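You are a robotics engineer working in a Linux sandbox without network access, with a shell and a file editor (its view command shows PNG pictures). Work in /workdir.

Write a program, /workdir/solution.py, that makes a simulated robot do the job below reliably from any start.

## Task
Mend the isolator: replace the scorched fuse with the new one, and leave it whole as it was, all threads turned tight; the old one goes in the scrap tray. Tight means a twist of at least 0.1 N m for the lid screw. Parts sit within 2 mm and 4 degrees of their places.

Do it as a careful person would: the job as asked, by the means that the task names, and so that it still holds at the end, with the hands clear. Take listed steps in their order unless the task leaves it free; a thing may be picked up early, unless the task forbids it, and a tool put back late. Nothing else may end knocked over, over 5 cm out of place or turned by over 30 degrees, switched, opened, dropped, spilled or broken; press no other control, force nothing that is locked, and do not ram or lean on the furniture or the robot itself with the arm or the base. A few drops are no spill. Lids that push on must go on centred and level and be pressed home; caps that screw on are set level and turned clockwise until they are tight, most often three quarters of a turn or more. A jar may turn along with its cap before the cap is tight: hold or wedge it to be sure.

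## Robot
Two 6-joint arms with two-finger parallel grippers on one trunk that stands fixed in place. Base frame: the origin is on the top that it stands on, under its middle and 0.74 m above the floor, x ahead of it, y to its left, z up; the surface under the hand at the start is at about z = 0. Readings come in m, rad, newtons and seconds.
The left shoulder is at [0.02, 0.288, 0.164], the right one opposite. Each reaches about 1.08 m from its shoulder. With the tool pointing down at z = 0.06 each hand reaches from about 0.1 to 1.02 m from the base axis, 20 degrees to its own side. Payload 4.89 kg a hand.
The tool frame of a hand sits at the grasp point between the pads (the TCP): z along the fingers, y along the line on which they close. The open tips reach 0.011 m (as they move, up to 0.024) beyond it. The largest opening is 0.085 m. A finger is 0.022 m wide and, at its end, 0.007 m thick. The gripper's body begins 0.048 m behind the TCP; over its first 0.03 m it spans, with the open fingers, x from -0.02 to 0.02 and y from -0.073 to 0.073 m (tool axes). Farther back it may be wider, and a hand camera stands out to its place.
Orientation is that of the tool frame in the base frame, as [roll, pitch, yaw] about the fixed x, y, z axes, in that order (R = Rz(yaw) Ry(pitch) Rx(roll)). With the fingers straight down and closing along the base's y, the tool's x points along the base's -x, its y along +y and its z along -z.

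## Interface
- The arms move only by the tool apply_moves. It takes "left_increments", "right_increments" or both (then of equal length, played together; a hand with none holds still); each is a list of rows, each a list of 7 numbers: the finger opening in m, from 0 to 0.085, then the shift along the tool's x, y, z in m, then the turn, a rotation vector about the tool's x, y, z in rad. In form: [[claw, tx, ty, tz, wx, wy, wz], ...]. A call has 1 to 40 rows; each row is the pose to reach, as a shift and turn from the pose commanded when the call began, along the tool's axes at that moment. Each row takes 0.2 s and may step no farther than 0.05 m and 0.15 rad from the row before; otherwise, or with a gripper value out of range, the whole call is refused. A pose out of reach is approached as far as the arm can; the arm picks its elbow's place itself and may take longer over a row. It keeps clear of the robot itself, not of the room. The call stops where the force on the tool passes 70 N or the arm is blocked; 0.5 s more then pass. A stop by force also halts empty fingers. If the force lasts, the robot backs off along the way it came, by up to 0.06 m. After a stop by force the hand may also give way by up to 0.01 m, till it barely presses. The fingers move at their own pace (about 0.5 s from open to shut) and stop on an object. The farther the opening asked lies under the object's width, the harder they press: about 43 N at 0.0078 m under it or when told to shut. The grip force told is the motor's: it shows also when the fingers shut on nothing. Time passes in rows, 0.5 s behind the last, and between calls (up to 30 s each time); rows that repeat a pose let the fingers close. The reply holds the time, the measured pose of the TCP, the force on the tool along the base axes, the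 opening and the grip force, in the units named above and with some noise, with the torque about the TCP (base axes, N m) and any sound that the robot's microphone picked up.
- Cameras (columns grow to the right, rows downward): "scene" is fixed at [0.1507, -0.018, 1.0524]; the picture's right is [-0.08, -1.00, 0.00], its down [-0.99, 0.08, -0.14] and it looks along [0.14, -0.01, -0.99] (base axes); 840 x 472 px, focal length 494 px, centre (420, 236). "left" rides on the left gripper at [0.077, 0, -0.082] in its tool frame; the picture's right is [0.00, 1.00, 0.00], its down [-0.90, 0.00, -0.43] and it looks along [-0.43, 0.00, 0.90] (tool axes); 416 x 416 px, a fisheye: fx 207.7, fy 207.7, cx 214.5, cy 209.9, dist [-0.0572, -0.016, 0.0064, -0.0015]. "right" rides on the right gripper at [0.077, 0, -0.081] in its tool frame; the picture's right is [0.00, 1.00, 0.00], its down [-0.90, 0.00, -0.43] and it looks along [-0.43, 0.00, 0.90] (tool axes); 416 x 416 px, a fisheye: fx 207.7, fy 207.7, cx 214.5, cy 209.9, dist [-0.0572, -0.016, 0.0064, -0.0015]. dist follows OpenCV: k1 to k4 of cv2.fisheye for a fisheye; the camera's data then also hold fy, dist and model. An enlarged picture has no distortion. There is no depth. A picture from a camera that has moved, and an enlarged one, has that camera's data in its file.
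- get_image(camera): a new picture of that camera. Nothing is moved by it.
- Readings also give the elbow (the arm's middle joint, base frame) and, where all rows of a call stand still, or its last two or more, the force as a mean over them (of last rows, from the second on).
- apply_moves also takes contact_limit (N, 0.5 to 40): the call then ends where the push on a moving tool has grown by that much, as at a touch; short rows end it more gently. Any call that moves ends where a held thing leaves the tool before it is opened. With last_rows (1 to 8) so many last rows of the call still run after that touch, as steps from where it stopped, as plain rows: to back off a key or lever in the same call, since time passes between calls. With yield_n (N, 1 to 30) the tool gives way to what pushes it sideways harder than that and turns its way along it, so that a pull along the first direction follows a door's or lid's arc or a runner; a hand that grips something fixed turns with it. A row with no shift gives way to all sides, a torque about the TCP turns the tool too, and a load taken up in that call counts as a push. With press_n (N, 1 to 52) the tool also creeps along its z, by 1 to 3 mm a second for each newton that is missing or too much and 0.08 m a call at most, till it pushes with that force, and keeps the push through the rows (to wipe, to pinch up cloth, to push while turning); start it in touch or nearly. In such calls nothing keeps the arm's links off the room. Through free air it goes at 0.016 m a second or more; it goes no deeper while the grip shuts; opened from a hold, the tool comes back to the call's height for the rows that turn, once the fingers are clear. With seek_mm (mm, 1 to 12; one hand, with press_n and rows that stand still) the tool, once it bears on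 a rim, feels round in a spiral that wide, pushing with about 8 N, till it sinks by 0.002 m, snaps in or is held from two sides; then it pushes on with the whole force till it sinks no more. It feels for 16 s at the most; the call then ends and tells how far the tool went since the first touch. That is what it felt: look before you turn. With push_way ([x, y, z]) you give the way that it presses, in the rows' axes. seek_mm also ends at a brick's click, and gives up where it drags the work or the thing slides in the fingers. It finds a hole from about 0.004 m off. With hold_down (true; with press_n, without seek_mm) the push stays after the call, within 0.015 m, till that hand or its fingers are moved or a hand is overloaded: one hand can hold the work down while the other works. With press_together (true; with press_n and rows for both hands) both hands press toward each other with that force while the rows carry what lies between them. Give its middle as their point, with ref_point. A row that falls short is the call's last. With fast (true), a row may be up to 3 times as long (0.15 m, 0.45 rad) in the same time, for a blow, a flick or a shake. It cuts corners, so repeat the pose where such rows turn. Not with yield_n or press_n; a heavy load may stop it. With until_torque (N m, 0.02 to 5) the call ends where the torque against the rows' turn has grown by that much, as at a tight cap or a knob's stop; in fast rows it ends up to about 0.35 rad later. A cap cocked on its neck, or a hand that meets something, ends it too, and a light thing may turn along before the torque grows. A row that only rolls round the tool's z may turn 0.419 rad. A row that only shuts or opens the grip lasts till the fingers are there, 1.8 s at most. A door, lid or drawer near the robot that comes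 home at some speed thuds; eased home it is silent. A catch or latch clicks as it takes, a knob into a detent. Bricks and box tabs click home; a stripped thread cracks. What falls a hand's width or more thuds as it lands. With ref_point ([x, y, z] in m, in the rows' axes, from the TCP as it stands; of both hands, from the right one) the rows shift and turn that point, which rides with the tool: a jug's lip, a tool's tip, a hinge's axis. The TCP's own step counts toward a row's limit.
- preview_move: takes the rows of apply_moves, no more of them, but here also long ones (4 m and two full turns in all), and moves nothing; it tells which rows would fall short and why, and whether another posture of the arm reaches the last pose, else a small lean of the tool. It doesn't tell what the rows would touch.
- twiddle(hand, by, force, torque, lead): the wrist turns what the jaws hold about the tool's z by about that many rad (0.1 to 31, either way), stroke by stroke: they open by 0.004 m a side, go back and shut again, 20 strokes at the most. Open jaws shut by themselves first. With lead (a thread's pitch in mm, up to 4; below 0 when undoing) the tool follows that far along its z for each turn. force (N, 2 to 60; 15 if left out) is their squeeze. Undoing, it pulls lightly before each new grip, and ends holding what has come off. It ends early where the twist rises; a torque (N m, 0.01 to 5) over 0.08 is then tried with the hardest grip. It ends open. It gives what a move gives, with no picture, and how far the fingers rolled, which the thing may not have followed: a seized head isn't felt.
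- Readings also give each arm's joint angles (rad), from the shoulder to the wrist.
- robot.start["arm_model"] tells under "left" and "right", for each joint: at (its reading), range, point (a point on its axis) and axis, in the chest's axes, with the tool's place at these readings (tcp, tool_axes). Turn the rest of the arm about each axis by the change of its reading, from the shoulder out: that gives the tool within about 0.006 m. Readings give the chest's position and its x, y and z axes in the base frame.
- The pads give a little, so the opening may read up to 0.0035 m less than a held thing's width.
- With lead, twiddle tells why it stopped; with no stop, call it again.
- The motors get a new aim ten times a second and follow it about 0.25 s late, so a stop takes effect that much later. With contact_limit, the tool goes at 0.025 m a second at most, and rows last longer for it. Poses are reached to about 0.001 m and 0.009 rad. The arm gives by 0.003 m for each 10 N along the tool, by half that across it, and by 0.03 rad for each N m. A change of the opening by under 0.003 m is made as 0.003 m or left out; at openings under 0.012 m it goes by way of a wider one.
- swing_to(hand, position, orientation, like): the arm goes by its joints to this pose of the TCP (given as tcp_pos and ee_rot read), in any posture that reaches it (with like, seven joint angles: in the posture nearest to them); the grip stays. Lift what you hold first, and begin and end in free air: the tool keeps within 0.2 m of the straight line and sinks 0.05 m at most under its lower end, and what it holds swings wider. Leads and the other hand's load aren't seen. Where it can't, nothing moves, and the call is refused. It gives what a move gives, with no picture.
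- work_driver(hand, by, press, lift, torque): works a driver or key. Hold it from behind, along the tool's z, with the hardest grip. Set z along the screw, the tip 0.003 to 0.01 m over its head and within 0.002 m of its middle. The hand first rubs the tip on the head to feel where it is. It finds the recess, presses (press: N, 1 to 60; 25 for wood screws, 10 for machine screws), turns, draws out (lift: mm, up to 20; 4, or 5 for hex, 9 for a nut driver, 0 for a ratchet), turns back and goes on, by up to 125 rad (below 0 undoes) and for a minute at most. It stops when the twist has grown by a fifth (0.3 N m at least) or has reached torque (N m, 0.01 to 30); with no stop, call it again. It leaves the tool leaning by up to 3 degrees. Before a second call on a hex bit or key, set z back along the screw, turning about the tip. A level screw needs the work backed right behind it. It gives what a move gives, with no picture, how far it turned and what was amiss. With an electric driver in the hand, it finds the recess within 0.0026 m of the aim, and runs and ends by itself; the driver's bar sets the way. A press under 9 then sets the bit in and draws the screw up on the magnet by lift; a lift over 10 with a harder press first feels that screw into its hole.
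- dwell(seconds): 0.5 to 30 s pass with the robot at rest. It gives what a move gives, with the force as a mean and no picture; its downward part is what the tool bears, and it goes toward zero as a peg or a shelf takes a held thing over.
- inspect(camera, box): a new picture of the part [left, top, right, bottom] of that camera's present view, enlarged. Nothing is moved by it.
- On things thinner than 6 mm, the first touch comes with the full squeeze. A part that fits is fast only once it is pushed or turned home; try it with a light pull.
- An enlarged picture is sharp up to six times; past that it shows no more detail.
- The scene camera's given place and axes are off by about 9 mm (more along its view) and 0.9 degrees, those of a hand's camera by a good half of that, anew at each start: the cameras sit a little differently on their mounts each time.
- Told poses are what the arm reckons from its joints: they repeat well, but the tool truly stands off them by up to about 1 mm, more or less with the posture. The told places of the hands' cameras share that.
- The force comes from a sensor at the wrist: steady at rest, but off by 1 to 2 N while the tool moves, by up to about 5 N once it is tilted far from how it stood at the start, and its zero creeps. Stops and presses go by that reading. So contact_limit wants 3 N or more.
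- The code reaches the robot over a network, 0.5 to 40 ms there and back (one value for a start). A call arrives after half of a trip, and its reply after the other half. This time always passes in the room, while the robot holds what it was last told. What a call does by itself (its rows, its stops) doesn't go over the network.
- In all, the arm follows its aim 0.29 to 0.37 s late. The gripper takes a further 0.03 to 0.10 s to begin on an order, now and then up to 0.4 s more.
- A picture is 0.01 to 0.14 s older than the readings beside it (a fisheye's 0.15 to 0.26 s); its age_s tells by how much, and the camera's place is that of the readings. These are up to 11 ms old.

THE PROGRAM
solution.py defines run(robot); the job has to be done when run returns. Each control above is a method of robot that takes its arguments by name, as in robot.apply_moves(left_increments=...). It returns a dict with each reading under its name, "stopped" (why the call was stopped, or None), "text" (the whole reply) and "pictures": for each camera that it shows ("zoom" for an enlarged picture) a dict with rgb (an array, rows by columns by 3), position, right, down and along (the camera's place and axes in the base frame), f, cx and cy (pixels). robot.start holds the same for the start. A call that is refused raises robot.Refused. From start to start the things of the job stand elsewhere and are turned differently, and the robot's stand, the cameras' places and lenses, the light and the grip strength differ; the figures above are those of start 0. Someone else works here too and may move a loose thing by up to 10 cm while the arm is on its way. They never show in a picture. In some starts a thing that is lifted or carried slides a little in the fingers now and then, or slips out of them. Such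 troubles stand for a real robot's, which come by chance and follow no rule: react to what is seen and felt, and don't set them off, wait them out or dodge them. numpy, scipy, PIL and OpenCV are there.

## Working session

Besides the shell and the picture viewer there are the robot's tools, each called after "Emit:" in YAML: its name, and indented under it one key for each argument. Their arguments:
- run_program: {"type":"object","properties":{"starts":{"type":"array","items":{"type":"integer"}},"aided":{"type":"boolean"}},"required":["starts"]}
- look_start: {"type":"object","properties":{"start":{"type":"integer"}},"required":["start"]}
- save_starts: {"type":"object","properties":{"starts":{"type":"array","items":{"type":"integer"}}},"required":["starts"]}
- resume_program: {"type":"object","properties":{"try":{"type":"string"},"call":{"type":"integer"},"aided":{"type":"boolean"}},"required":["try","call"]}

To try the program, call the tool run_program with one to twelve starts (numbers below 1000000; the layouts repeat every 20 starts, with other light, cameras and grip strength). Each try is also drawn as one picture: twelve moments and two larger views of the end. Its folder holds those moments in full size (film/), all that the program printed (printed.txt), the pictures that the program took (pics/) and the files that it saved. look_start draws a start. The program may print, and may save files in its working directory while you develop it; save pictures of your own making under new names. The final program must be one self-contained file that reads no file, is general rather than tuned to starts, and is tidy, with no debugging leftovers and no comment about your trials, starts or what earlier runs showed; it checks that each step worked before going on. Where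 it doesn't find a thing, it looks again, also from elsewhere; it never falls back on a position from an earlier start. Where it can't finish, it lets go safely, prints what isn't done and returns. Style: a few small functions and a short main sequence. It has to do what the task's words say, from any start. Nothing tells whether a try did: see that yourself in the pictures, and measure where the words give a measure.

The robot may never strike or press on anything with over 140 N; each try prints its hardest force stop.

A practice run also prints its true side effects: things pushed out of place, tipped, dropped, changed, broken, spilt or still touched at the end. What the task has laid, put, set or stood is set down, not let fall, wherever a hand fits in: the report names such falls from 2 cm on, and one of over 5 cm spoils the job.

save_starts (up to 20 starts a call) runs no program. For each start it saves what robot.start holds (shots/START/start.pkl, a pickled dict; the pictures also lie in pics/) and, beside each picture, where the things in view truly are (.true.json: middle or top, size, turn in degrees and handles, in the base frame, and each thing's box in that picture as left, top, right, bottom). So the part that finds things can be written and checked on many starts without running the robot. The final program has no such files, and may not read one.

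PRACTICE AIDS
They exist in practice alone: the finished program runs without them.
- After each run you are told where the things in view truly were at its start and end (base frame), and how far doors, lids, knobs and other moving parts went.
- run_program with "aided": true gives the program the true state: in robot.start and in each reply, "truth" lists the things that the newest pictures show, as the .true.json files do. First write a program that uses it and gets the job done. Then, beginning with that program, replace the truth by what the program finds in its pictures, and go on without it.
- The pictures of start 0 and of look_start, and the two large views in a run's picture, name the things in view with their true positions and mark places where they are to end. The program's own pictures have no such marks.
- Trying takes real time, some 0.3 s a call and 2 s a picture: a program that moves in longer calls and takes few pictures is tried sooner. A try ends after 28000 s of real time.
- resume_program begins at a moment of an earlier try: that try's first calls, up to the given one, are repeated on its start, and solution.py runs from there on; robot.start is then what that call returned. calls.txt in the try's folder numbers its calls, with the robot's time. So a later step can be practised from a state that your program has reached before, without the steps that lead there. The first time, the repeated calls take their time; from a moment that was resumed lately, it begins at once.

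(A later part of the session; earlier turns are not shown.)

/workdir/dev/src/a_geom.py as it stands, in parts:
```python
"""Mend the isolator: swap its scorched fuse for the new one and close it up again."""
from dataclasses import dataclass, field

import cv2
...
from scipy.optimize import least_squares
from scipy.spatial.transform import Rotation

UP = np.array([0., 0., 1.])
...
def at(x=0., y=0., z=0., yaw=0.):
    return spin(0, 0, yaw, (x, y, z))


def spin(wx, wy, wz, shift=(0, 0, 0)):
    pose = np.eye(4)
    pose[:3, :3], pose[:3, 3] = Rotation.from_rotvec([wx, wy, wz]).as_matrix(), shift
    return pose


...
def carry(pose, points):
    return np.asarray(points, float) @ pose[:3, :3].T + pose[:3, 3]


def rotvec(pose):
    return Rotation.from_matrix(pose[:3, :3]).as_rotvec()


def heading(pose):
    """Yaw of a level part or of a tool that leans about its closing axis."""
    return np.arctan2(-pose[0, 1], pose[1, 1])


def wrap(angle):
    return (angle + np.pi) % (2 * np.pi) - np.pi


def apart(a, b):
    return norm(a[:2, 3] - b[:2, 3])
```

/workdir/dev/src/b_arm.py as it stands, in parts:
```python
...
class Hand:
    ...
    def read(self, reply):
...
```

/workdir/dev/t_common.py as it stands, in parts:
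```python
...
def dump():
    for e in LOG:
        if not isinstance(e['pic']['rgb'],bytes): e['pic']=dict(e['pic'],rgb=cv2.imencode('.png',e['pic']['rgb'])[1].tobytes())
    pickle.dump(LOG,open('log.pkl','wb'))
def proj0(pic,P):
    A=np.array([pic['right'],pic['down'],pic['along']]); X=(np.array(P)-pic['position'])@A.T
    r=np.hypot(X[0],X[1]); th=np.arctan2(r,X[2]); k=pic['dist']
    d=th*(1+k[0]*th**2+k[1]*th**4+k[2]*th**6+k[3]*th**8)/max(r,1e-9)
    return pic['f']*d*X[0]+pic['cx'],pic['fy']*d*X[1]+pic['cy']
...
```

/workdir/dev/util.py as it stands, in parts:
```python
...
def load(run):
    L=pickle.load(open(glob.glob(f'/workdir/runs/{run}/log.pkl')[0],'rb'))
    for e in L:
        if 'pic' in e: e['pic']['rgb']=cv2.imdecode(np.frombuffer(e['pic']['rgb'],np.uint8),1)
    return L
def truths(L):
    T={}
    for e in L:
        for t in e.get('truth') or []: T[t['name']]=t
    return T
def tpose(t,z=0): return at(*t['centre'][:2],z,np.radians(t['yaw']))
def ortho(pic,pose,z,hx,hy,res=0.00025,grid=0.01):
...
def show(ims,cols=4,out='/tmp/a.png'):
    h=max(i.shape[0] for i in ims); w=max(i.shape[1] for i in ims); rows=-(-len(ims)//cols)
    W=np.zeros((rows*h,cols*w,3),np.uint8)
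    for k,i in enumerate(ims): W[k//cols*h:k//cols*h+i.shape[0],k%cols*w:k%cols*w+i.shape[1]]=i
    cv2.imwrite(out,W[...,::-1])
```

View /tmp/a.png

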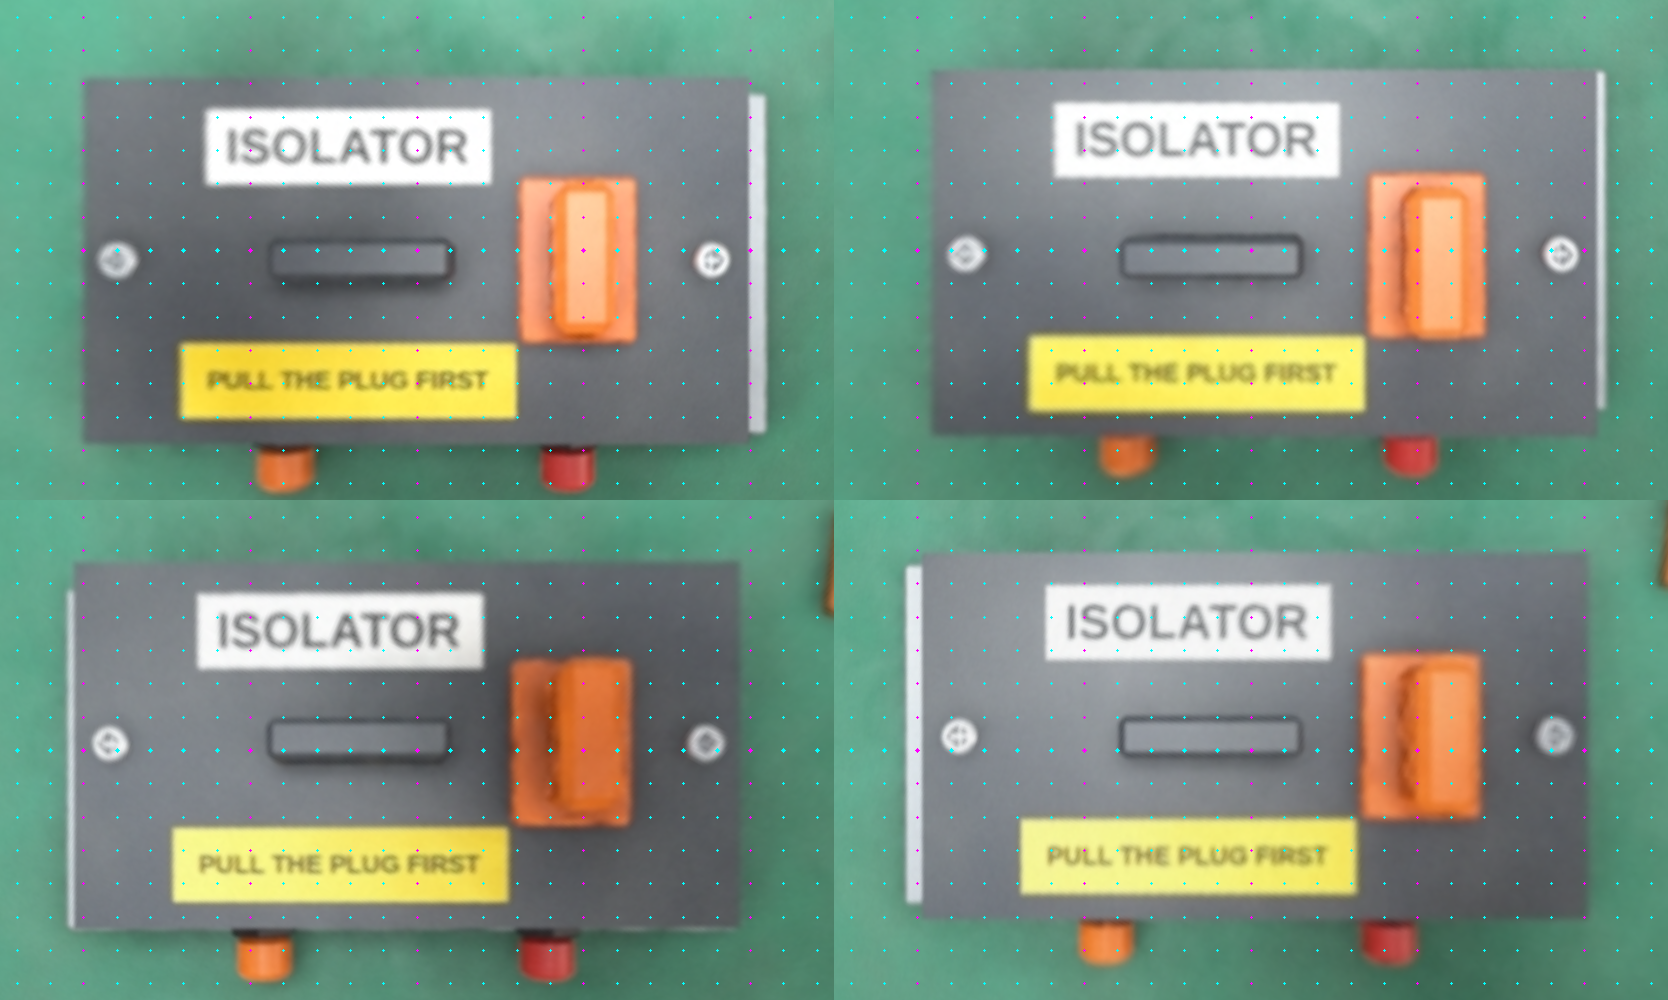

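```bash
cd /workdir/dev && cat > src/c_vision.py <<'E'


# ---------------------------------------------------------------- seeing

# For each colour, the mix of red, green and blue that falls where a patch of it ends.
CONTRAST = {'orange': (1, -1, 0), 'red': (1, -1, 0), 'yellow': (0.5, 0.5, -1), 'blue': (-0.5, -0.5, 1),
            'pale': (1, 0, 0), 'dark': (0.5, -1, 0), 'other': (1, -1.5, 0.5), 'green': (-1, 1.5, -0.5)}


def ramp(value, low, high):
    return np.clip((value - low) / (high - low), 0, 1)


def sample(image, pixels, outside=0.):
    flat = pixels.reshape(-1, 2).astype(np.float32)
    flat = np.pad(flat, ((0, -len(flat) % 1024), (0, 0))).reshape(-1, 1024, 2)
    values = cv2.remap(image, flat, None, cv2.INTER_LINEAR, borderValue=outside)
    return values.ravel()[:pixels.size // 2].reshape(pixels.shape[:-1])


def cuboid(x, y, z):
    return np.array([(a, b, c) for a in x for b in y for c in z], float)


def both(half, middle=0.):
    return middle - half, middle + half


def post(radius, z, x=0., y=0.):
    return np.array([(x + radius * np.cos(a), y + radius * np.sin(a), c) for a in np.arange(24) * np.pi / 12 for c in z])


class Picture:
    """A hand camera's picture, placed by the hand's pose and the camera's measured mounting error."""

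    def __init__(self, data, hand_pose, gap, mount):
        self.data, self.hand_pose, self.gap = data, hand_pose, gap
        self.rgb = cv2.GaussianBlur(data['rgb'].astype(np.float32), (0, 0), 0.7)
        self.told = np.eye(4)
        self.told[:3] = np.c_[data['right'], data['down'], data['along'], data['position']]
        self.to_camera = inv(self.told @ mount)
        self.clear = np.zeros(self.rgb.shape[:2], np.float32)
        self.clear[3:-3, 3:-3] = 1
        for sign in (1, -1):
            pad = cuboid(both(0.0125), sign * (gap / 2 + np.array([-0.0005, 0.009])), (-0.02, 0.027 - 1.8 * gap ** 2))
            links = cuboid(both(0.022), sign * np.array([gap / 2, 0.075]), (-0.045, -0.022))
            self.cover(carry(hand_pose, np.vstack([pad, links])))
        self.cover(carry(hand_pose, cuboid((-0.1, 0.02), both(0.075), (-0.065, -0.035))))

    def cover(self, points):
        cv2.fillConvexPoly(self.clear, cv2.convexHull(self.project(points).astype(np.int32)), 0)

    def project(self, points):
        x, y, z = np.moveaxis(carry(self.to_camera, points), -1, 0)
        data, scale = self.data, 1 / np.maximum(z, 1e-2)
        if data.get('model') == 'fisheye':
            radius = np.hypot(x, y) + 1e-9
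            angle = np.arctan2(radius, z)
            scale = angle * np.polyval([*data['dist'][::-1], 1], angle ** 2) / radius
        return np.stack([data['f'] * x * scale + data['cx'], data.get('fy', data['f']) * y * scale + data['cy']], -1)

    def pixels_per_metre(self, point):
        return self.data['f'] / norm(carry(self.to_camera, point))


def outlines(picture, patches, pose):
    """For each convex patch: its colour, and the visible points of its outline with their normals in the picture."""
    hulls = [picture.project(carry(pose, points)).astype(np.float32) for _, points in patches]
    for index, (colour, points) in enumerate(patches):
        order = cv2.convexHull(hulls[index], returnPoints=False).ravel()
        corners = hulls[index][np.r_[order, order[0]]]
        length = np.r_[0, np.cumsum(norm(np.diff(corners, axis=0), axis=1))]
        marks = np.linspace(0, length[-1], int(np.clip(length[-1] / 5, 16, 120)), endpoint=False) + 0.5
        rim = np.stack([np.interp(marks, length, axis) for axis in points[np.r_[order, order[0]]].T], 1)
        along = np.diff(corners, axis=0)[np.minimum(np.searchsorted(length, marks) - 1, len(order) - 1)]
        normals = along[:, ::-1] * [1, -1] / (norm(along, axis=1, keepdims=True) + 1e-9)
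        free = picture.clear.copy()
        for other, (tint, _) in enumerate(patches):
            if other > index or (other < index and tint == colour):
                cv2.fillConvexPoly(free, cv2.convexHull(hulls[other].round().astype(np.int32)), 0)
        seen = sample(free, picture.project(carry(pose, rim)) + 2 * normals) > 0.99
        if colour in CONTRAST:
            yield colour, rim[seen], normals[seen]


def edges(picture, patches, pose, reach):
    """Outline points, normals, and where along each normal the picture has the edge (nan: nowhere within reach)."""
    steps, found = np.arange(-round(2 * reach) - 2, round(2 * reach) + 3) / 2, []
    for colour, rim, normals in outlines(picture, patches, pose):
        if not len(rim):
            continue
        pixels = picture.project(carry(pose, rim))
        profile = sample(picture.rgb @ np.float32(CONTRAST[colour]), pixels[:, None] + steps[:, None] * normals[:, None], np.nan)
        fall = np.nan_to_num(profile[:, :-2] - profile[:, 2:])
        peaks = (fall[:, 1:-1] >= fall[:, :-2]) & (fall[:, 1:-1] > fall[:, 2:])
        best = np.argmax(peaks * fall[:, 1:-1] * np.exp(-0.7 * (steps[2:-2] / reach) ** 2), axis=1)
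        before, peak, after = (fall[np.arange(len(best)), best + k] for k in range(3))
        offset = steps[2:-2][best] + 0.25 * (before - after) / np.minimum(before - 2 * peak + after, -1e-6)
        offset[(peak < 2.5) | ~peaks[np.arange(len(best)), best]] = np.nan
        found.append((rim, normals, (pixels * normals).sum(1) + offset))
    return [np.concatenate(column) for column in zip(*found)] if found else (np.zeros((0, 3)), np.zeros((0, 2)), np.zeros(0))


def misfit(picture, pose, rim, normals, goal):
    return np.nan_to_num((picture.project(carry(pose, rim)) * normals).sum(1) - goal, nan=99.)


def fit(picture, patches, place, start, reach=0.004, slack=None):
    """Refine the numbers that place() makes a pose of; gives them and the share of the outline that matches.

    With slack, each number is drawn toward zero as by one pixel's misfit at that size."""
    numbers = np.array(start, float)
    scale = picture.pixels_per_metre(carry(place(numbers), patches[0][1].mean(axis=0)))
    for share in (1, 0.7, 0.4, 0.25, 0.25):
        width = max(reach * share * scale, 2.5)
        matches = edges(picture, patches, place(numbers), width)
        if np.isfinite(matches[2]).sum() < 10:
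            return numbers, 0.

        def errors(values):
            error = misfit(picture, place(values), *matches)
            pull = [] if slack is None else values / slack
            return np.r_[error / (1 + (4 * error / width) ** 2) ** 0.5, pull]
        numbers = least_squares(errors, numbers, x_scale='jac', max_nfev=20).x
    error = misfit(picture, place(numbers), *edges(picture, patches, place(numbers), width))
    return numbers, (np.abs(error) < max(1.2, 0.0006 * scale)).sum() / max(len(error), 30)


def calibrate(views, patches, pose):
    """The camera's mounting error, from pictures of one resting part taken from all sides."""
    level = [*pose[:2, 3], heading(pose)]
    matches = []
    for picture in views:
        numbers, _ = fit(picture, patches, lambda n: at(n[0], n[1], n[3], n[2]), [*level, pose[2, 3]], 0.012)
        matches.append(edges(picture, patches, at(*numbers[:2], numbers[3], numbers[2]), 2.5))

    def errors(n):
        for picture in views:
            picture.to_camera = inv(picture.told @ spin(*n[3:6], n[6:9]))
        part = at(n[0], n[1], pose[2, 3], n[2])
        return np.concatenate([misfit(picture, part, *m)[np.isfinite(m[2])] for picture, m in zip(views, matches)])
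    result = least_squares(errors, [*level, 0, 0, 0, 0, 0, 0], x_scale='jac')
    result = least_squares(errors, result.x, x_scale='jac', loss='cauchy', f_scale=0.5)
    n = result.x
    return spin(*n[3:6], n[6:9]), at(n[0], n[1], pose[2, 3], n[2]), np.median(np.abs(result.fun))
E
cat >> util.py <<'E'
def PIC(e,mount=np.eye(4)): return Picture(e['pic'],e['pose'],e['gap'],mount)
def draw(pic,patches,pose,k=2,reach=2.5):
    im=cv2.resize(pic.data['rgb'],None,fx=k,fy=k,interpolation=cv2.INTER_CUBIC)
    m=cv2.resize(pic.clear,None,fx=k,fy=k)<0.5; im[m]=im[m]*0.7+np.array([0,0,70])
    if pose is None: return im
    rim,n,g=edges(pic,patches,pose,reach)
    if not len(rim): return im
    err=misfit(pic,pose,rim,n,g); tol=max(1.2,0.0006*pic.pixels_per_metre(pose[:3,3]))
    for u,e in zip(pic.project(carry(pose,rim)),err):
        cv2.circle(im,tuple(int(round(((v+.5)*k-.5)*8)) for v in u),10,(0,255,0) if abs(e)<tol else (255,0,255),-1,cv2.LINE_AA,3)
    return im
def label(im,t): cv2.putText(im,t,(4,14),cv2.FONT_HERSHEY_SIMPLEX,0.5,(255,255,0),1,cv2.LINE_AA); return im
E
cat > /tmp/x.py <<'E'
exec(open('/workdir/dev/util.py').read())
import time
LID=[('dark',cuboid(both(0.1),both(0.055),(0.046,0.055))),('pale',cuboid(both(0.0425,-0.02),both(0.011,0.0345),(0.055,))),('yellow',cuboid(both(0.05,-0.02),both(0.011,-0.036),(0.055,)))]
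for run in ['019_start0']+['020_start%d'%s for s in (1,6,7,12,14,16,19)]:
    L=load(run); T=truths(L); P=tpose(T['isolator lid'])
    V=[PIC(e) for e in L if e['tag']=='cal']; t=time.time()
    M,Q,r=calibrate(V,LID,P)
    print(run,'rot',np.degrees(rotvec(M)),'t',M[:3,3]*1e3,'d',(Q-P)[:2,3]*1e3,np.degrees(heading(Q)-heading(P)).round(2),'res %.3f'%r,'%.1fs'%(time.time()-t))
    V=[PIC(e,M) for e in L if e['tag']=='cal']
    out=[]
    for v in V:
        n,q=fit(v,LID,lambda n:Q@at(n[0],n[1],n[2],n[3]),[0,0,0,0]); out.append(f'{(n[:3]*1e3).round(2)} {np.degrees(n[3]):.2f} q{q:.2f}')
    print('    ',*out)
    if run.endswith('t0'): show([draw(v,LID,Q) for v in V[:2]],2)
E
python3 /tmp/x.py
```

```text
019_start0 rot [ 0.1453 -1.3965  3.1222] t [-2.4869  1.0281  0.3637] d [ 0.5822 -0.543 ] -3.36 res 0.233 0.2s
     [-0.03 -0.04  0.12] -0.01 q0.92 [-0.02 -0.05 -0.23] -0.06 q0.85 [ 0.06  0.01 -0.01] 0.01 q0.88 [0.04 0.06 0.05] 0.02 q0.95
020_start1 rot [ 0.2501 -1.0764  2.3677] t [ 5.7206  1.5438 -7.9859] d [ 0.1036 -0.2072] -2.11 res 0.214 0.2s
     [ 0.02  0.02 -0.1 ] -0.01 q0.94 [ 0.02  0.03 -0.19] -0.03 q0.90 [-0.11  0.04  0.17] 0.09 q0.90 [ 0.09 -0.06  0.2 ] -0.01 q0.89
020_start6 rot [  0.5723 -66.4947 145.8936] t [13.2477 33.4872 19.2061] d [0.0189 0.5837] 199.23 res 0.383 0.4s
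     [-0.11 -0.77  0.12] -0.12 q0.35 [1.01 0.13 0.18] 0.03 q0.55 [-1.14 -0.13  0.43] -0.11 q0.54 [0.14 0.23 0.23] -0.24 q0.29
020_start7 rot [ 0.3322 -1.242   2.6949] t [ 3.9924  2.558  -6.5895] d [-0.0349  0.0852] -2.73 res 0.182 0.2s
     [-0.01 -0.01 -0.19] -0.01 q0.94 [0.01 0.05 0.13] -0.04 q0.88 [0.06 0.06 0.17] 0.01 q0.92 [-0.07 -0.08 -0.19] 0.05 q0.87
020_start12 rot [-0.0619  0.0366  0.4412] t [3.2128 0.4091 1.0001] d [-0.0934 -0.5701] -1.09 res 0.202 0.2s
     [-0.    0.04  0.19] -0.01 q0.93 [-0.01 -0.04 -0.15] -0.04 q0.93 [-0.06  0.   -0.01] 0.04 q0.88 [0.04 0.01 0.03] 0.01 q0.93
020_start14 rot [ 0.2598  4.288  -9.2108] t [-5.871   1.2088 11.7261] d [-0.4816 -0.2202] 9.5 res 0.201 0.2s
     [-0.09  0.03  0.07] -0.02 q0.96 [ 0.07 -0.08 -0.02] -0.00 q0.89 [ 0.16 -0.03 -0.06] 0.03 q0.90 [-0.05  0.07 -0.1 ] 0.03 q0.97
020_start16 rot [-0.5952  2.7087 -6.4917] t [-3.6426 -7.2352  0.2418] d [-0.0416  0.3964] 7.48 res 0.185 0.2s
     [0.03 0.03 0.05] -0.05 q0.96 [ 0.01 -0.06  0.1 ] 0.01 q0.97 [ 0.08  0.05 -0.39] 0.01 q0.96 [-0.05  0.01  0.04] 0.00 q0.93
020_start19 rot [0.4178 0.0262 0.7711] t [2.8077 3.7155 1.9532] d [-0.6094  0.2421] -0.14 res 0.221 0.2s
     [-0.    0.02  0.1 ] -0.00 q0.93 [-0.07 -0.07 -0.12] -0.06 q0.88 [ 0.06  0.02 -0.3 ] 0.00 q0.88 [0.06 0.07 0.07] -0.01 q0.92
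```

View /tmp/a.png

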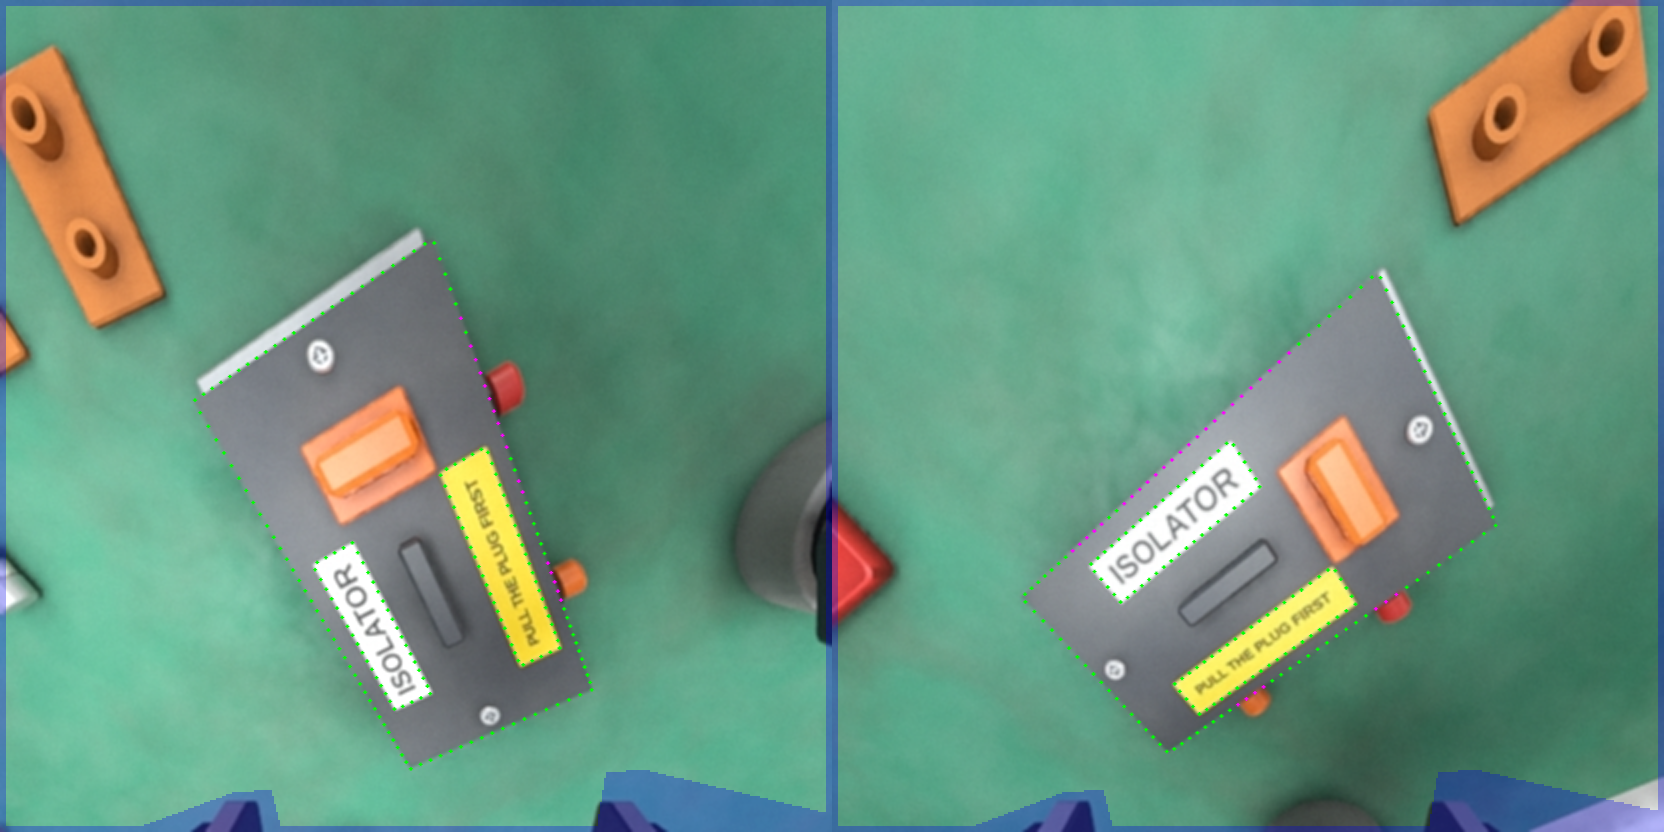

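```bash
cd /workdir/dev && python3 - <<'E'
s=open('src/c_vision.py').read()
s=s.replace("""        return np.concatenate([misfit(picture, part, *m)[np.isfinite(m[2])] for picture, m in zip(views, matches)])
    result = least_squares(errors, [*level, 0, 0, 0, 0, 0, 0], x_scale='jac')
    result = least_squares(errors, result.x, x_scale='jac', loss='cauchy', f_scale=0.5)
    n = result.x
    return spin(*n[3:6], n[6:9]), at(n[0], n[1], pose[2, 3], n[2]), np.median(np.abs(result.fun))""",
"""        found = [misfit(picture, part, *m)[np.isfinite(m[2])] for picture, m in zip(views, matches)]
        return np.r_[np.concatenate(found), n[3:6] / 0.02, n[6:9] / 0.01]
    result = least_squares(errors, [*level, 0, 0, 0, 0, 0, 0], x_scale='jac', loss='soft_l1')
    result = least_squares(errors, result.x, x_scale='jac', loss='cauchy', f_scale=0.6)
    n = result.x
    return spin(*n[3:6], n[6:9]), at(n[0], n[1], pose[2, 3], n[2]), np.median(np.abs(result.fun))""")
s=s.replace("""            pad = cuboid(both(0.0125), sign * (gap / 2 + np.array([-0.0005, 0.009])), (-0.02, 0.027 - 1.8 * gap ** 2))
            links = cuboid(both(0.022), sign * np.array([gap / 2, 0.075]), (-0.045, -0.022))
            self.cover(carry(hand_pose, np.vstack([pad, links])))
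""","""            self.cover(carry(hand_pose, cuboid(both(0.012), sign * (gap / 2 + np.array([0, 0.01])), (-0.03, 0.026 - 1.8 * gap ** 2))))
            self.cover(carry(hand_pose, cuboid(both(0.016), sign * (gap / 2 + np.array([0.002, 0.035])), (-0.06, -0.012))))
""")
open('src/c_vision.py','w').write(s)
E
cat > /tmp/x.py <<'E'
exec(open('/workdir/dev/util.py').read())
import time
LID=[('dark',cuboid(both(0.1),both(0.055),(0.046,0.055))),('pale',cuboid(both(0.0425,-0.02),both(0.011,0.0345),(0.055,))),('yellow',cuboid(both(0.05,-0.02),both(0.011,-0.036),(0.055,)))]
CAL={}
for run in ['019_start0']+['020_start%d'%s for s in (1,6,7,12,14,16,19)]:
    L=load(run); T=truths(L); P=tpose(T['isolator lid'])
    E=[e for e in L if e['tag']=='cal']+L[1:3]
    V=[PIC(e) for e in E]; t=time.time()
    M,Q,r=calibrate(V,LID,P); CAL[run]=M,Q
    print(run,'rot',np.degrees(rotvec(M)),'t',M[:3,3]*1e3,'d',(Q-P)[:2,3]*1e3,np.degrees(heading(Q)-heading(P)).round(2),'res %.3f'%r,'%.1fs'%(time.time()-t))
    V=[PIC(e,M) for e in E+L[:1]]
    out=[]
    for v in V:
        n,q=fit(v,LID,lambda n:Q@at(n[0],n[1],n[2],n[3]),[0,0,0,0]); out.append(f'{(n[:3]*1e3).round(2)} {np.degrees(n[3]):.2f} q{q:.2f}')
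    print('    ',*out[3:])
pickle.dump(CAL,open('/tmp/cal.pkl','wb'))
ims=[]
for run in ['019_start0','020_start16']:
    L=load(run); T=truths(L); M,Q=CAL[run]
    e=[e for e in L if e['tag'].startswith('electric')][0]; D=tpose(T['electric cross screwdriver'])
    ims.append(ortho(PIC(e,M),D,0.226,0.04,0.04,0.0002))
    e=[e for e in L if e['tag'].startswith('new')][0]; D=tpose(T['new fuse'])
    ims.append(ortho(PIC(e,M),D,0.018,0.04,0.04,0.0002))
    ims.append(ortho(PIC(L[3],M),Q,0.061,0.07,0.07,0.00035) if 0 else ortho(PIC([e for e in L if e['tag']=='cal'][0],M),Q@at(0.06),0.058,0.04,0.04,0.0002))
    ims.append(draw(PIC(L[1],M),LID,None,1))
show(ims,4)
E
python3 /tmp/x.py
```

```text
019_start0 rot [-0.0942  0.0589  0.1516] t [-4.0927  0.2868  0.1235] d [ 0.5712 -0.5513] -0.05 res 0.238 0.3s
     [0.19 0.03 0.16] 0.01 q0.95 [ 0.29 -0.26 -0.41] -0.05 q0.95 [-2.25  0.14  2.46] 0.08 q0.85 [-2.68  0.51 -2.56] -0.27 q0.91
020_start1 rot [0.1117 0.1248 0.4237] t [ 3.4815  0.8532 -8.2853] d [ 0.101  -0.2061] 0.17 res 0.243 0.3s
     [ 0.06 -0.1   0.25] -0.01 q0.89 [1.24 0.55 0.66] 0.08 q0.96 [-0.37 -1.26  1.9 ] -0.15 q0.78 [ 1.96 -0.05  1.32] -0.26 q0.83
020_start6 rot [1.0856 0.094  0.1177] t [-5.5268  6.8913  7.1715] d [ 0.8939 -0.332 ] -0.49 res 0.421 0.4s
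     [2.54 0.2  0.12] -0.15 q0.29 [0.51 2.55 6.96] -0.45 q0.56 [-5.41  1.55 10.07] -0.01 q0.69 [1.49 4.32 6.25] -0.48 q0.47
020_start7 rot [0.1862 0.0274 0.3389] t [ 2.1013  1.8874 -6.8295] d [-0.074  0.047] -0.07 res 0.195 0.3s
     [ 0.03 -0.06 -0.22] 0.02 q0.87 [-0.3  -0.16 -0.5 ] -0.07 q0.88 [ 0.27 -0.8  -0.85] -0.20 q0.96 [-1.7  0.1  0.3] -0.05 q1.00
020_start12 rot [-0.1863  0.4156 -0.3059] t [ 2.7512 -0.105   0.8046] d [-0.0901 -0.5695] -0.26 res 0.225 0.3s
     [0.07 0.03 0.04] 0.01 q0.93 [ 5.11 -2.84  8.52] -0.13 q0.86 [-1.24 -1.05  1.88] -0.36 q0.90 [-3.71 -0.   -1.15] -0.04 q0.92
020_start14 rot [ 0.1496  0.1036 -0.4068] t [-2.2344 -0.2066 11.0852] d [-0.4386  0.0286] -0.24 res 0.210 0.3s
     [-0.06  0.02 -0.1 ] 0.01 q0.96 [ 0.26  0.05 -1.12] 0.01 q0.94 [ 1.57  0.07 -2.53] 0.07 q0.83 [-2.52 -0.26 -0.99] 0.03 q0.85
020_start16 rot [-0.7296 -0.5084 -0.1596] t [ 1.1175 -8.2709 -0.1731] d [-0.0594  0.3483] 0.37 res 0.201 0.3s
     [-0.04 -0.01  0.11] -0.00 q0.93 [ 0.28 -0.33 -1.29] -0.07 q0.82 [ 0.83  0.19 -2.16] -0.13 q0.85 [-0.52 -0.61 -0.48] -0.10 q0.74
020_start19 rot [0.1824 0.0709 0.4395] t [3.1257 2.7785 1.576 ] d [-0.6205  0.2444] 0.17 res 0.239 0.3s
     [0.14 0.11 0.15] -0.01 q0.93 [ 0.23 -0.3  -0.66] -0.03 q0.79 [ 0.14  0.1  -1.11] -0.09 q0.80 [-0.14  0.5   2.03] -0.25 q0.73
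```

View /tmp/a.png

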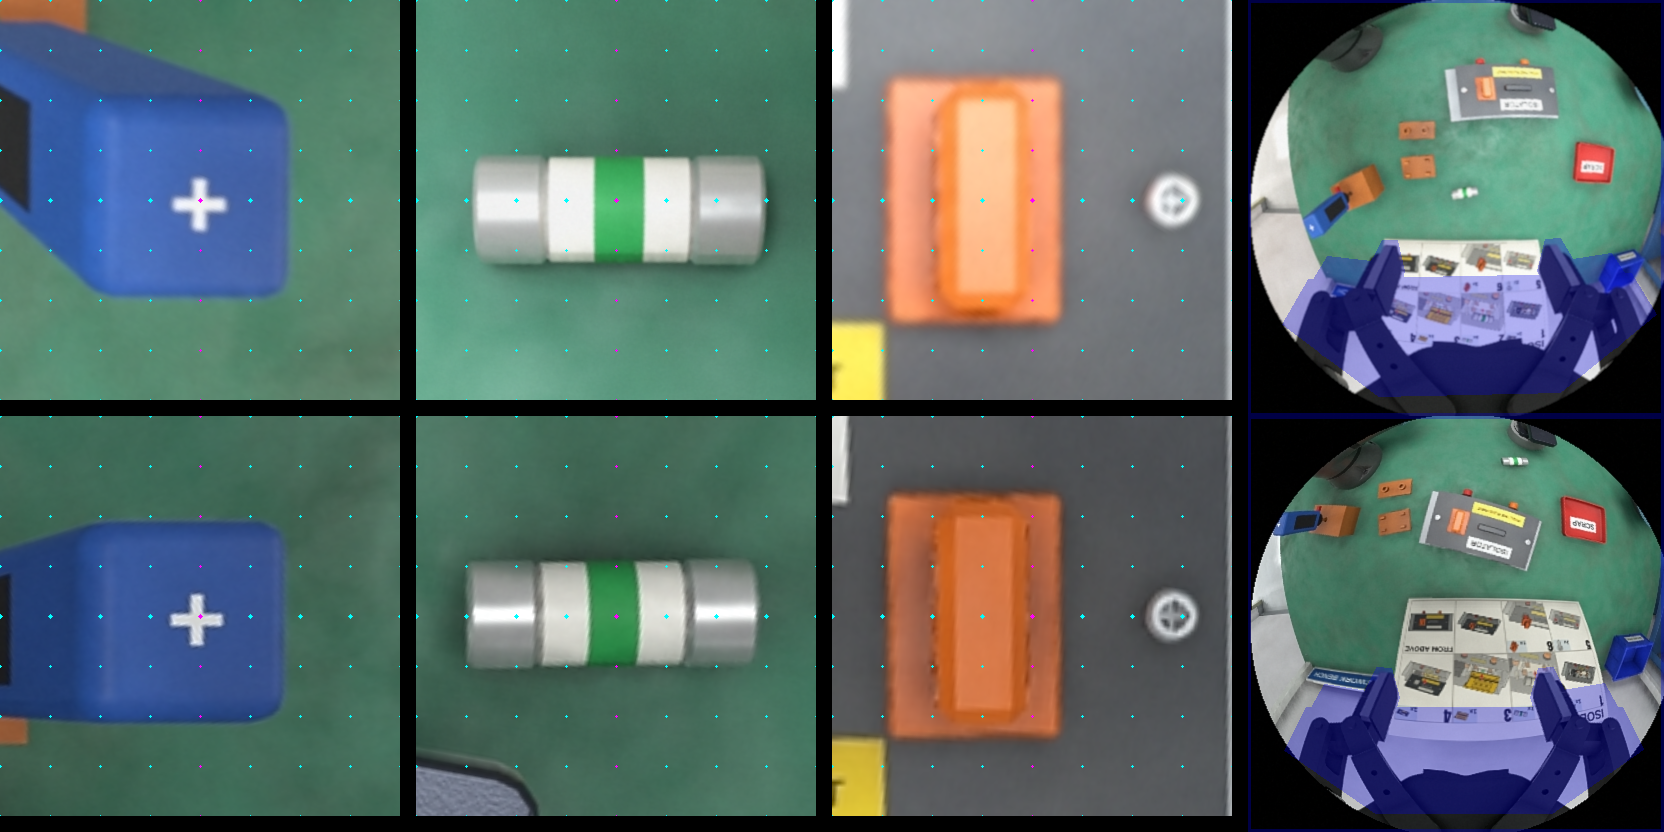

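```bash
cd /workdir/dev && cat > /tmp/x.py <<'E'
exec(open('/workdir/dev/util.py').read())
CAL=pickle.load(open('/tmp/cal.pkl','rb'))
rng=np.random.default_rng(0); U=lambda x,y,z:np.c_[rng.uniform(*x,200),rng.uniform(*y,200),np.full(200,z)]
S={'dark':('isolator lid',U((.07,.095),(.015,.05),.055)),'white':('isolator lid',U((-.06,.02),(.042,.044),.055)),'yellow':('isolator lid',U((-.065,.025),(-.044,-.028),.055)),
'plug':('isolator lid',U((.035,.06),(-.02,.02),.06)),'stand':('screw stand',U((-.008,.008),(-.015,.015),.004)),'tray':('scrap tray',U((-.05,.05),(-.04,-.02),.004)),
'blue':('electric cross screwdriver',U((-.015,.015),(-.015,.015),.2)),'fwhite':('new fuse',U((.007,.013),(-.006,.006),.018)),'fcap':('new fuse',U((.017,.026),(-.007,.007),.018)),'band':('new fuse',U((-.003,.003),(-.006,.006),.018))}
R={k:[] for k in S}; R['mat']=[]; mats=[]
for run,(M,Q) in CAL.items():
    if run.endswith('t6'): continue
    L=load(run); T=truths(L)
    for e in L:
        p=PIC(e,M); lg=np.log(p.rgb+8); a=lg[...,0]-lg[...,1]; b=lg[...,2]-lg[...,1]; l=np.log(p.rgb.max(2)+8)
        g=(a<-0.2)&(b<-0.02)&(p.clear>0); l0=np.median(l[g]); mats.append((np.median(a[g]),np.median(b[g]),np.exp(l0)))
        R['mat'].append(np.c_[a[g],b[g],l[g]-l0][::200])
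        for k,(n,pts) in S.items():
            if n not in T or (e['tag']=='screw stand' and run[-2:] in ('16','19')): continue
            u=p.project(carry(Q if n=='isolator lid' else tpose(T[n]),pts)); ok=(sample(p.clear,u)>.99)&(sample(p.rgb.max(2),u)>15)
            if ok.mean()>.9: R[k].append(np.c_[sample(a,u),sample(b,u),sample(l,u)-l0][ok])
print(np.percentile(mats,[0,10,50,90,100],axis=0))
for k,v in R.items():
    v=np.vstack(v); q=np.percentile(v,[2,15,50,85,98],axis=0).T
    print(f'{k:7s} a',q[0].round(2),'b',q[1].round(2),'l',q[2].round(2))
import json
m=[]
for i in range(20):
  for c in ('left','right'):
    rgb=cv2.imread(f'/workdir/shots/{i}/pics/000_{c}.png')[...,::-1].astype(np.float32); lg=np.log(cv2.GaussianBlur(rgb,(0,0),1)+8); a=lg[...,0]-lg[...,1]; b=lg[...,2]-lg[...,1]
    g=(a<-0.2)&(b<0.05)&(rgb.max(2)>40); m.append((np.median(a[g]),np.median(b[g]),np.median(rgb[...,1][g])))
print(np.percentile(m,[0,10,50,90,100],axis=0))
E
python3 /tmp/x.py
```

```text
[[ -0.5374  -0.2246  99.311 ]
 [ -0.5238  -0.215  119.2339]
 [ -0.4861  -0.1854 139.0967]
 [ -0.4428  -0.1678 157.9813]
 [ -0.3768  -0.1533 173.2152]]
dark    a [-0.11 -0.06 -0.03 -0.    0.02] b [-0.    0.02  0.04  0.07  0.09] l [-0.64 -0.54 -0.3  -0.1   0.04]
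white   a [-0.07 -0.03 -0.    0.    0.02] b [-0.04 -0.01  0.    0.    0.02] l [0.37 0.45 0.53 0.61 0.71]
yellow  a [-0.02  0.01  0.06  0.12  0.17] b [-1.28 -1.14 -0.86 -0.65 -0.49] l [0.14 0.36 0.51 0.6  0.67]
plug    a [0.27 0.46 0.59 0.69 0.79] b [-1.1  -0.81 -0.58 -0.36 -0.25] l [0.05 0.23 0.41 0.54 0.63]
stand   a [0.26 0.37 0.47 0.51 0.54] b [-0.62 -0.56 -0.49 -0.29 -0.16] l [-0.08  0.08  0.22  0.34  0.49]
tray    a [0.71 0.81 1.   1.09 1.15] b [-0.09 -0.06 -0.04 -0.02 -0.  ] l [0.21 0.31 0.4  0.47 0.55]
blue    a [-0.62 -0.57 -0.41 -0.33 -0.12] b [0.22 0.47 0.54 0.59 0.62] l [-0.09  0.03  0.26  0.44  0.51]
fwhite  a [-0.2  -0.09 -0.02  0.01  0.03] b [-0.14 -0.06 -0.03 -0.    0.01] l [0.28 0.45 0.55 0.62 0.72]
fcap    a [-0.16 -0.08 -0.03  0.01  0.02] b [-0.08 -0.04 -0.01  0.01  0.03] l [-0.01  0.19  0.33  0.5   0.61]
band    a [-0.97 -0.87 -0.67 -0.37 -0.22] b [-0.59 -0.54 -0.44 -0.24 -0.15] l [-0.03  0.15  0.3   0.39  0.47]
mat     a [-0.62 -0.55 -0.48 -0.4  -0.3 ] b [-0.23 -0.21 -0.18 -0.16 -0.13] l [-0.4  -0.16 -0.    0.11  0.22]
[[ -0.5701  -0.2564 107.    ]
 [ -0.5068  -0.2233 123.    ]
 [ -0.4546  -0.1868 138.    ]
 [ -0.425   -0.1631 150.3   ]
 [ -0.3508  -0.1082 181.    ]]
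```

```bash
cd /workdir/dev && python3 - <<'E'
s=open('src/c_vision.py').read()
a=s.index("def cuboid"); b=s.index("class Picture")
s=s[:a]+s[b:]
s=s.replace("""    def pixels_per_metre(self, point):""","""    @cached_property
    def colours(self):
        \"\"\"How much each pixel is of each colour, from 0 to 1.\"\"\"
        red, green, blue = np.moveaxis(np.log(self.rgb + 8), -1, 0)
        warm, cool, light = red - green, blue - green, np.log(self.rgb.max(axis=2) + 8)
        mat = ramp(-warm, 0.17, 0.3) * ramp(-cool, -0.1, 0.03)
        light -= np.median(light[mat > 0.5]) if (mat > 0.5).mean() > 0.05 else np.log(135)
        grey = ramp(-np.hypot(warm, cool), -0.3, -0.15)
        return {'green': mat, 'other': 1 - mat,
                'orange': ramp(warm, 0.17, 0.3) * ramp(-cool, 0.08, 0.2),
                'red': ramp(warm, 0.45, 0.7) * ramp(cool, -0.35, -0.2),
                'yellow': ramp(-cool, 0.25, 0.45) * ramp(-np.abs(warm - 0.07), -0.28, -0.16),
                'blue': ramp(cool, 0.12, 0.3) * ramp(-warm, 0, 0.15),
                'pale': grey * ramp(light, -0.05, 0.2),
                'dark': grey * ramp(-light, -0.25, -0.05) * ramp(light, -1.2, -0.9),
                'black': ramp(-light, 0.5, 0.8)}

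    def likeness(self, colour, points, unseen=0.4):
        image = self.colours[colour] * self.clear + unseen * (1 - self.clear)
        return sample(image.astype(np.float32), self.project(points), unseen)

    def pixels_per_metre(self, point):""")
s=s.replace("""def outlines(""","""def search(picture, part, poses):
    \"\"\"Score many poses of a part at once by the colours that the picture has there.\"\"\"
    def placed(points):
        return np.einsum('nij,kj->nki', poses[:, :3, :3], points) + poses[:, None, :3, 3]
    score = np.ones(len(poses))
    for colour, points in part.spots:
        score *= 0.1 + 0.9 * picture.likeness(colour, placed(points)).mean(axis=1)
    around = 1 - picture.likeness(part.patches[0][0], placed(part.ring)).mean(axis=1)
    return score ** (1 / len(part.spots)) * around


def lattice(centre, span, step, yaws, heights=(0,)):
    \"\"\"Level poses round a centre pose.\"\"\"
    offsets = np.arange(-round(span / step), round(span / step) + 1) * step
    places = np.stack(np.meshgrid(offsets, offsets, heights), -1).reshape(-1, 3) + centre[:3, 3]
    return spread(places, [at(yaw=yaw) @ centre for yaw in yaws])


def spread(places, turns):
    poses = np.tile(np.array(turns), (len(places), 1, 1))
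    poses[:, :3, 3] = np.repeat(places, len(turns), axis=0)
    return poses


def best_of(picture, part, poses):
    scores = np.concatenate([search(picture, part, chunk) for chunk in np.array_split(poses, len(poses) // 20000 + 1)])
    return poses[scores.argmax()], scores.max()


def detect(picture, part, height, allowed=None):
    \"\"\"The likeliest pose of a part anywhere on the bench, and its score.\"\"\"
    places = np.stack(np.meshgrid(np.arange(-0.05, 0.75, 0.005), np.arange(-0.75, 0.5, 0.005), height), -1).reshape(-1, 3)
    middle = places + UP * part.middle[2]
    near = np.array([[0.008, 0, 0], [-0.008, 0, 0], [0, 0.008, 0], [0, -0.008, 0]])
    places = places[picture.likeness(part.patches[0][0], middle[:, None] + near, 0).mean(axis=1) > 0.3]
    if allowed is not None:
        places = places[allowed(places)]
    if not len(places):
        return None, 0.
    pose, _ = best_of(picture, part, spread(places, [at(yaw=yaw) for yaw in np.arange(0, part.period, np.pi / 18)]))
    return best_of(picture, part, lattice(pose, 0.006, 0.002, np.radians(np.arange(-9, 10, 3))))


def outlines(""")
open('src/c_vision.py','w').write(s)
s=open('src/a_geom.py').read()
s=s.replace("from dataclasses import dataclass, field\n","from functools import cached_property\n")
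open('src/a_geom.py','w').write(s)
E
cat > src/b0_parts.py <<'E'


# ---------------------------------------------------------------- the things of the job

def both(half, middle=0.):
    return middle - half, middle + half


def cuboid(x, y, z):
    return np.array([(a, b, c) for a in x for b in y for c in z], float)


def post(radius, z, x=0., y=0.):
    return np.array([(x + radius * np.cos(a), y + radius * np.sin(a), c) for a in np.arange(24) * np.pi / 12 for c in z])


def roller(radius, x):
    return post(radius, x)[:, ::-1] + UP * 0.011


def rounded(half_x, half_y, z, radius):
    ball = np.array([v for v in np.ndindex(3, 3, 3) if v != (1, 1, 1)]) - 1.
    core = cuboid(both(half_x - radius), both(half_y - radius), (z[0] + radius, z[1] - radius))
    points = (core[:, None] + radius * ball / norm(ball, axis=1, keepdims=True)).reshape(-1, 3)
    return points[ConvexHull(points).vertices]


class Part:
    """A thing's looks, as coloured convex patches (later ones in front), with its foot at the origin."""

    def __init__(self, name, patches, period=np.pi, **handling):
        self.name, self.patches, self.period = name, patches, period
        self.__dict__.update(handling)
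        corners = np.vstack([points for _, points in patches])
        low, high = corners.min(axis=0), corners.max(axis=0)
        self.middle, self.half = (low + high) / 2, (high - low) / 2
        border = np.array([v for v in np.ndindex(5, 5) if {0, 4} & set(v)]) / 2 - 1
        self.ring = self.middle + np.c_[border * (self.half[:2] + 0.006), np.zeros(len(border))]
        self.spots, random = [], np.random.default_rng(0)
        for colour, points in patches:
            a, b = points[random.integers(len(points), size=(2, 24))]
            inside = a + (b - a) * random.random((24, 1))
            self.spots.append((colour, 0.85 * inside + 0.15 * points.mean(axis=0)))


LID = Part('lid', [('dark', cuboid(both(0.1), both(0.055), (0, 0.009))),
                   ('pale', cuboid(both(0.0425, -0.02), both(0.011, 0.0345), [0.009])),
                   ('yellow', cuboid(both(0.05, -0.02), both(0.011, -0.036), [0.009]))], 2 * np.pi)
FUSE = Part('new fuse', [('other', roller(0.011, (-0.029, -0.005))), ('other', roller(0.011, (0.005, 0.029))),
                         ('pale', roller(0.0105, (-0.014, -0.005))), ('pale', roller(0.0105, (0.005, 0.014)))])
TRAY = Part('scrap tray', [('red', rounded(0.065, 0.05, (0, 0.022), 0.003))])
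STAND = Part('screw stand', [('orange', cuboid(both(0.04), both(0.02), (0, 0.004)))])
DRIVER = Part('screwdriver', [('blue', rounded(0.021, 0.021, (0.112, 0.22), 0.005))], np.pi / 2)
E
sed -i 's/^from scipy.spatial.transform import Rotation/from scipy.spatial import ConvexHull\nfrom scipy.spatial.transform import Rotation/' src/a_geom.py; git -C /workdir init -q 2>/dev/null; mv src/b_arm.py src/b1_arm.py
cat > /tmp/x.py <<'E'
exec(open('/workdir/dev/util.py').read())
import time
for run in ['019_start0']+['020_start%d'%s for s in (1,6,7,12,14,16,19)]:
    L=load(run); T=truths(L); V=[PIC(e) for e in L[:3]]; print(run)
    for part,n,h in ((LID,'isolator lid',0.046),(FUSE,'new fuse',0),(TRAY,'scrap tray',0),(STAND,'screw stand',0),(DRIVER,'electric cross screwdriver',0.006)):
        t=time.time(); P=tpose(T[n]); o=[]
        for v in V:
            p,s=detect(v,part,h)
            o.append('none'.ljust(24) if p is None else '%.2f d%4.0f a%4.0f       '%(s,apart(p,P)*1e3,np.degrees(wrap((heading(p)-heading(P))*2*np.pi/part.period)*part.period/2/np.pi)))
        print('  %-12s'%part.name,*o,'%.1fs'%(time.time()-t))
E
python3 /tmp/x.py
```

```text
019_start0
  lid          0.66 d   5 a   1        0.76 d   5 a   1        0.54 d   0 a  -3        7.1s
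  new fuse     0.78 d   4 a   0        0.88 d   3 a  -3        0.75 d   4 a  -6        17.8s
  scrap tray   0.80 d   1 a   1        0.73 d  43 a  -2        0.92 d   5 a  -3        0.3s
  screw stand  0.93 d  83 a   5        0.93 d  83 a   5        0.92 d  83 a   5        0.5s
  screwdriver  0.71 d  14 a   1        0.67 d 904 a  39        0.64 d  26 a -11        0.4s
020_start1
  lid          0.66 d  16 a   2        0.81 d  10 a   2        0.72 d  10 a   2        6.5s
  new fuse     0.82 d   8 a  -1        0.89 d   4 a  -1        0.83 d   2 a  -1        16.9s
  scrap tray   0.73 d   5 a  -2        0.95 d  10 a   1        0.96 d   3 a  -1        0.3s
  screw stand  0.87 d 227 a  35        0.96 d  88 a   5        0.86 d  90 a   2        0.4s
  screwdriver  0.76 d  16 a   4        0.69 d  12 a  -5        0.52 d 966 a  34        0.4s
020_start6
  lid          0.51 d 435 a -41        0.73 d  11 a  -1        0.61 d  11 a  -1        7.6s
  new fuse     0.86 d  10 a  -1        0.94 d  13 a  -1        0.79 d  22 a  -5        19.6s
  scrap tray   0.82 d  14 a  -2        0.95 d  11 a   1        0.96 d  16 a   1        0.3s
  screw stand  0.95 d 135 a -68        0.97 d  18 a  -1        0.92 d  86 a   5        0.5s
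  screwdriver  0.69 d  10 a  35        0.67 d 926 a -45        0.55 d 980 a  -1        0.5s
020_start7
  lid          0.78 d   9 a  -1        0.89 d   4 a  -1        0.72 d   2 a   2        6.8s
  new fuse     0.89 d   2 a  -4        0.83 d   2 a  -4        0.66 d  14 a  59        17.2s
  scrap tray   0.72 d  18 a  -2        0.94 d   6 a   1        0.95 d   6 a  -2        0.3s
  screw stand  0.91 d  85 a   5        0.94 d   4 a  -1        0.89 d  90 a   5        0.5s
  screwdriver  0.96 d   5 a  -3        0.68 d 928 a  30        0.50 d 944 a   3        0.4s
020_start12
  lid          0.67 d   3 a  -0        0.80 d   7 a  -0        0.69 d   6 a  -0        6.6s
  new fuse     0.67 d   6 a  -7        0.84 d   6 a  -3        0.71 d  10 a  -7        16.7s
  scrap tray   0.72 d   7 a   1        0.88 d   5 a  -2        0.94 d   5 a  -1        0.3s
  screw stand  0.92 d 106 a  25        0.98 d   8 a  -1        0.91 d 103 a  25        0.6s
  screwdriver  0.78 d  14 a  -2        0.68 d 975 a -19        0.39 d 932 a  -9        0.3s
020_start14
  lid          0.63 d  26 a  -2        0.77 d   6 a  -2        0.70 d   8 a  -2        6.8s
  new fuse     0.70 d  18 a   4        0.84 d   8 a  -2        0.82 d   9 a   2        20.7s
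  scrap tray   0.75 d  39 a  -2        0.72 d  55 a  -2        0.96 d   6 a  -2        0.3s
  screw stand  0.82 d  85 a   5        0.90 d  82 a   5        0.90 d  80 a   5        0.5s
  screwdriver  0.75 d   4 a   4        0.65 d1014 a -36        0.40 d 967 a -33        0.4s
020_start16
  lid          0.50 d 346 a-129        0.85 d   4 a   2        0.68 d   1 a  -1        9.1s
  new fuse     0.67 d  15 a   3        0.86 d   6 a   0        0.85 d   2 a   3        22.6s
  scrap tray   0.76 d  10 a   4        0.83 d   8 a  -2        0.96 d   4 a   4        0.3s
  screw stand  0.97 d   4 a  -1        0.93 d   2 a  -1        0.93 d  87 a   2        0.5s
  screwdriver  0.70 d  10 a  10        0.65 d   6 a   8        0.47 d 772 a  10        0.4s
020_start19
  lid          0.52 d 433 a 148        0.77 d   3 a   1        0.69 d   9 a  -2        9.1s
  new fuse     0.60 d 400 a -65        0.83 d   7 a   1        0.79 d   8 a  -2        22.5s
  scrap tray   0.76 d  27 a   4        0.96 d   8 a   1        0.96 d   8 a   4        0.3s
  screw stand  0.90 d   8 a  -1        0.96 d  83 a   5        0.92 d  85 a   8        0.5s
  screwdriver  0.80 d  14 a   1        0.55 d  44 a  18        0.46 d 761 a  31        0.4s
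```

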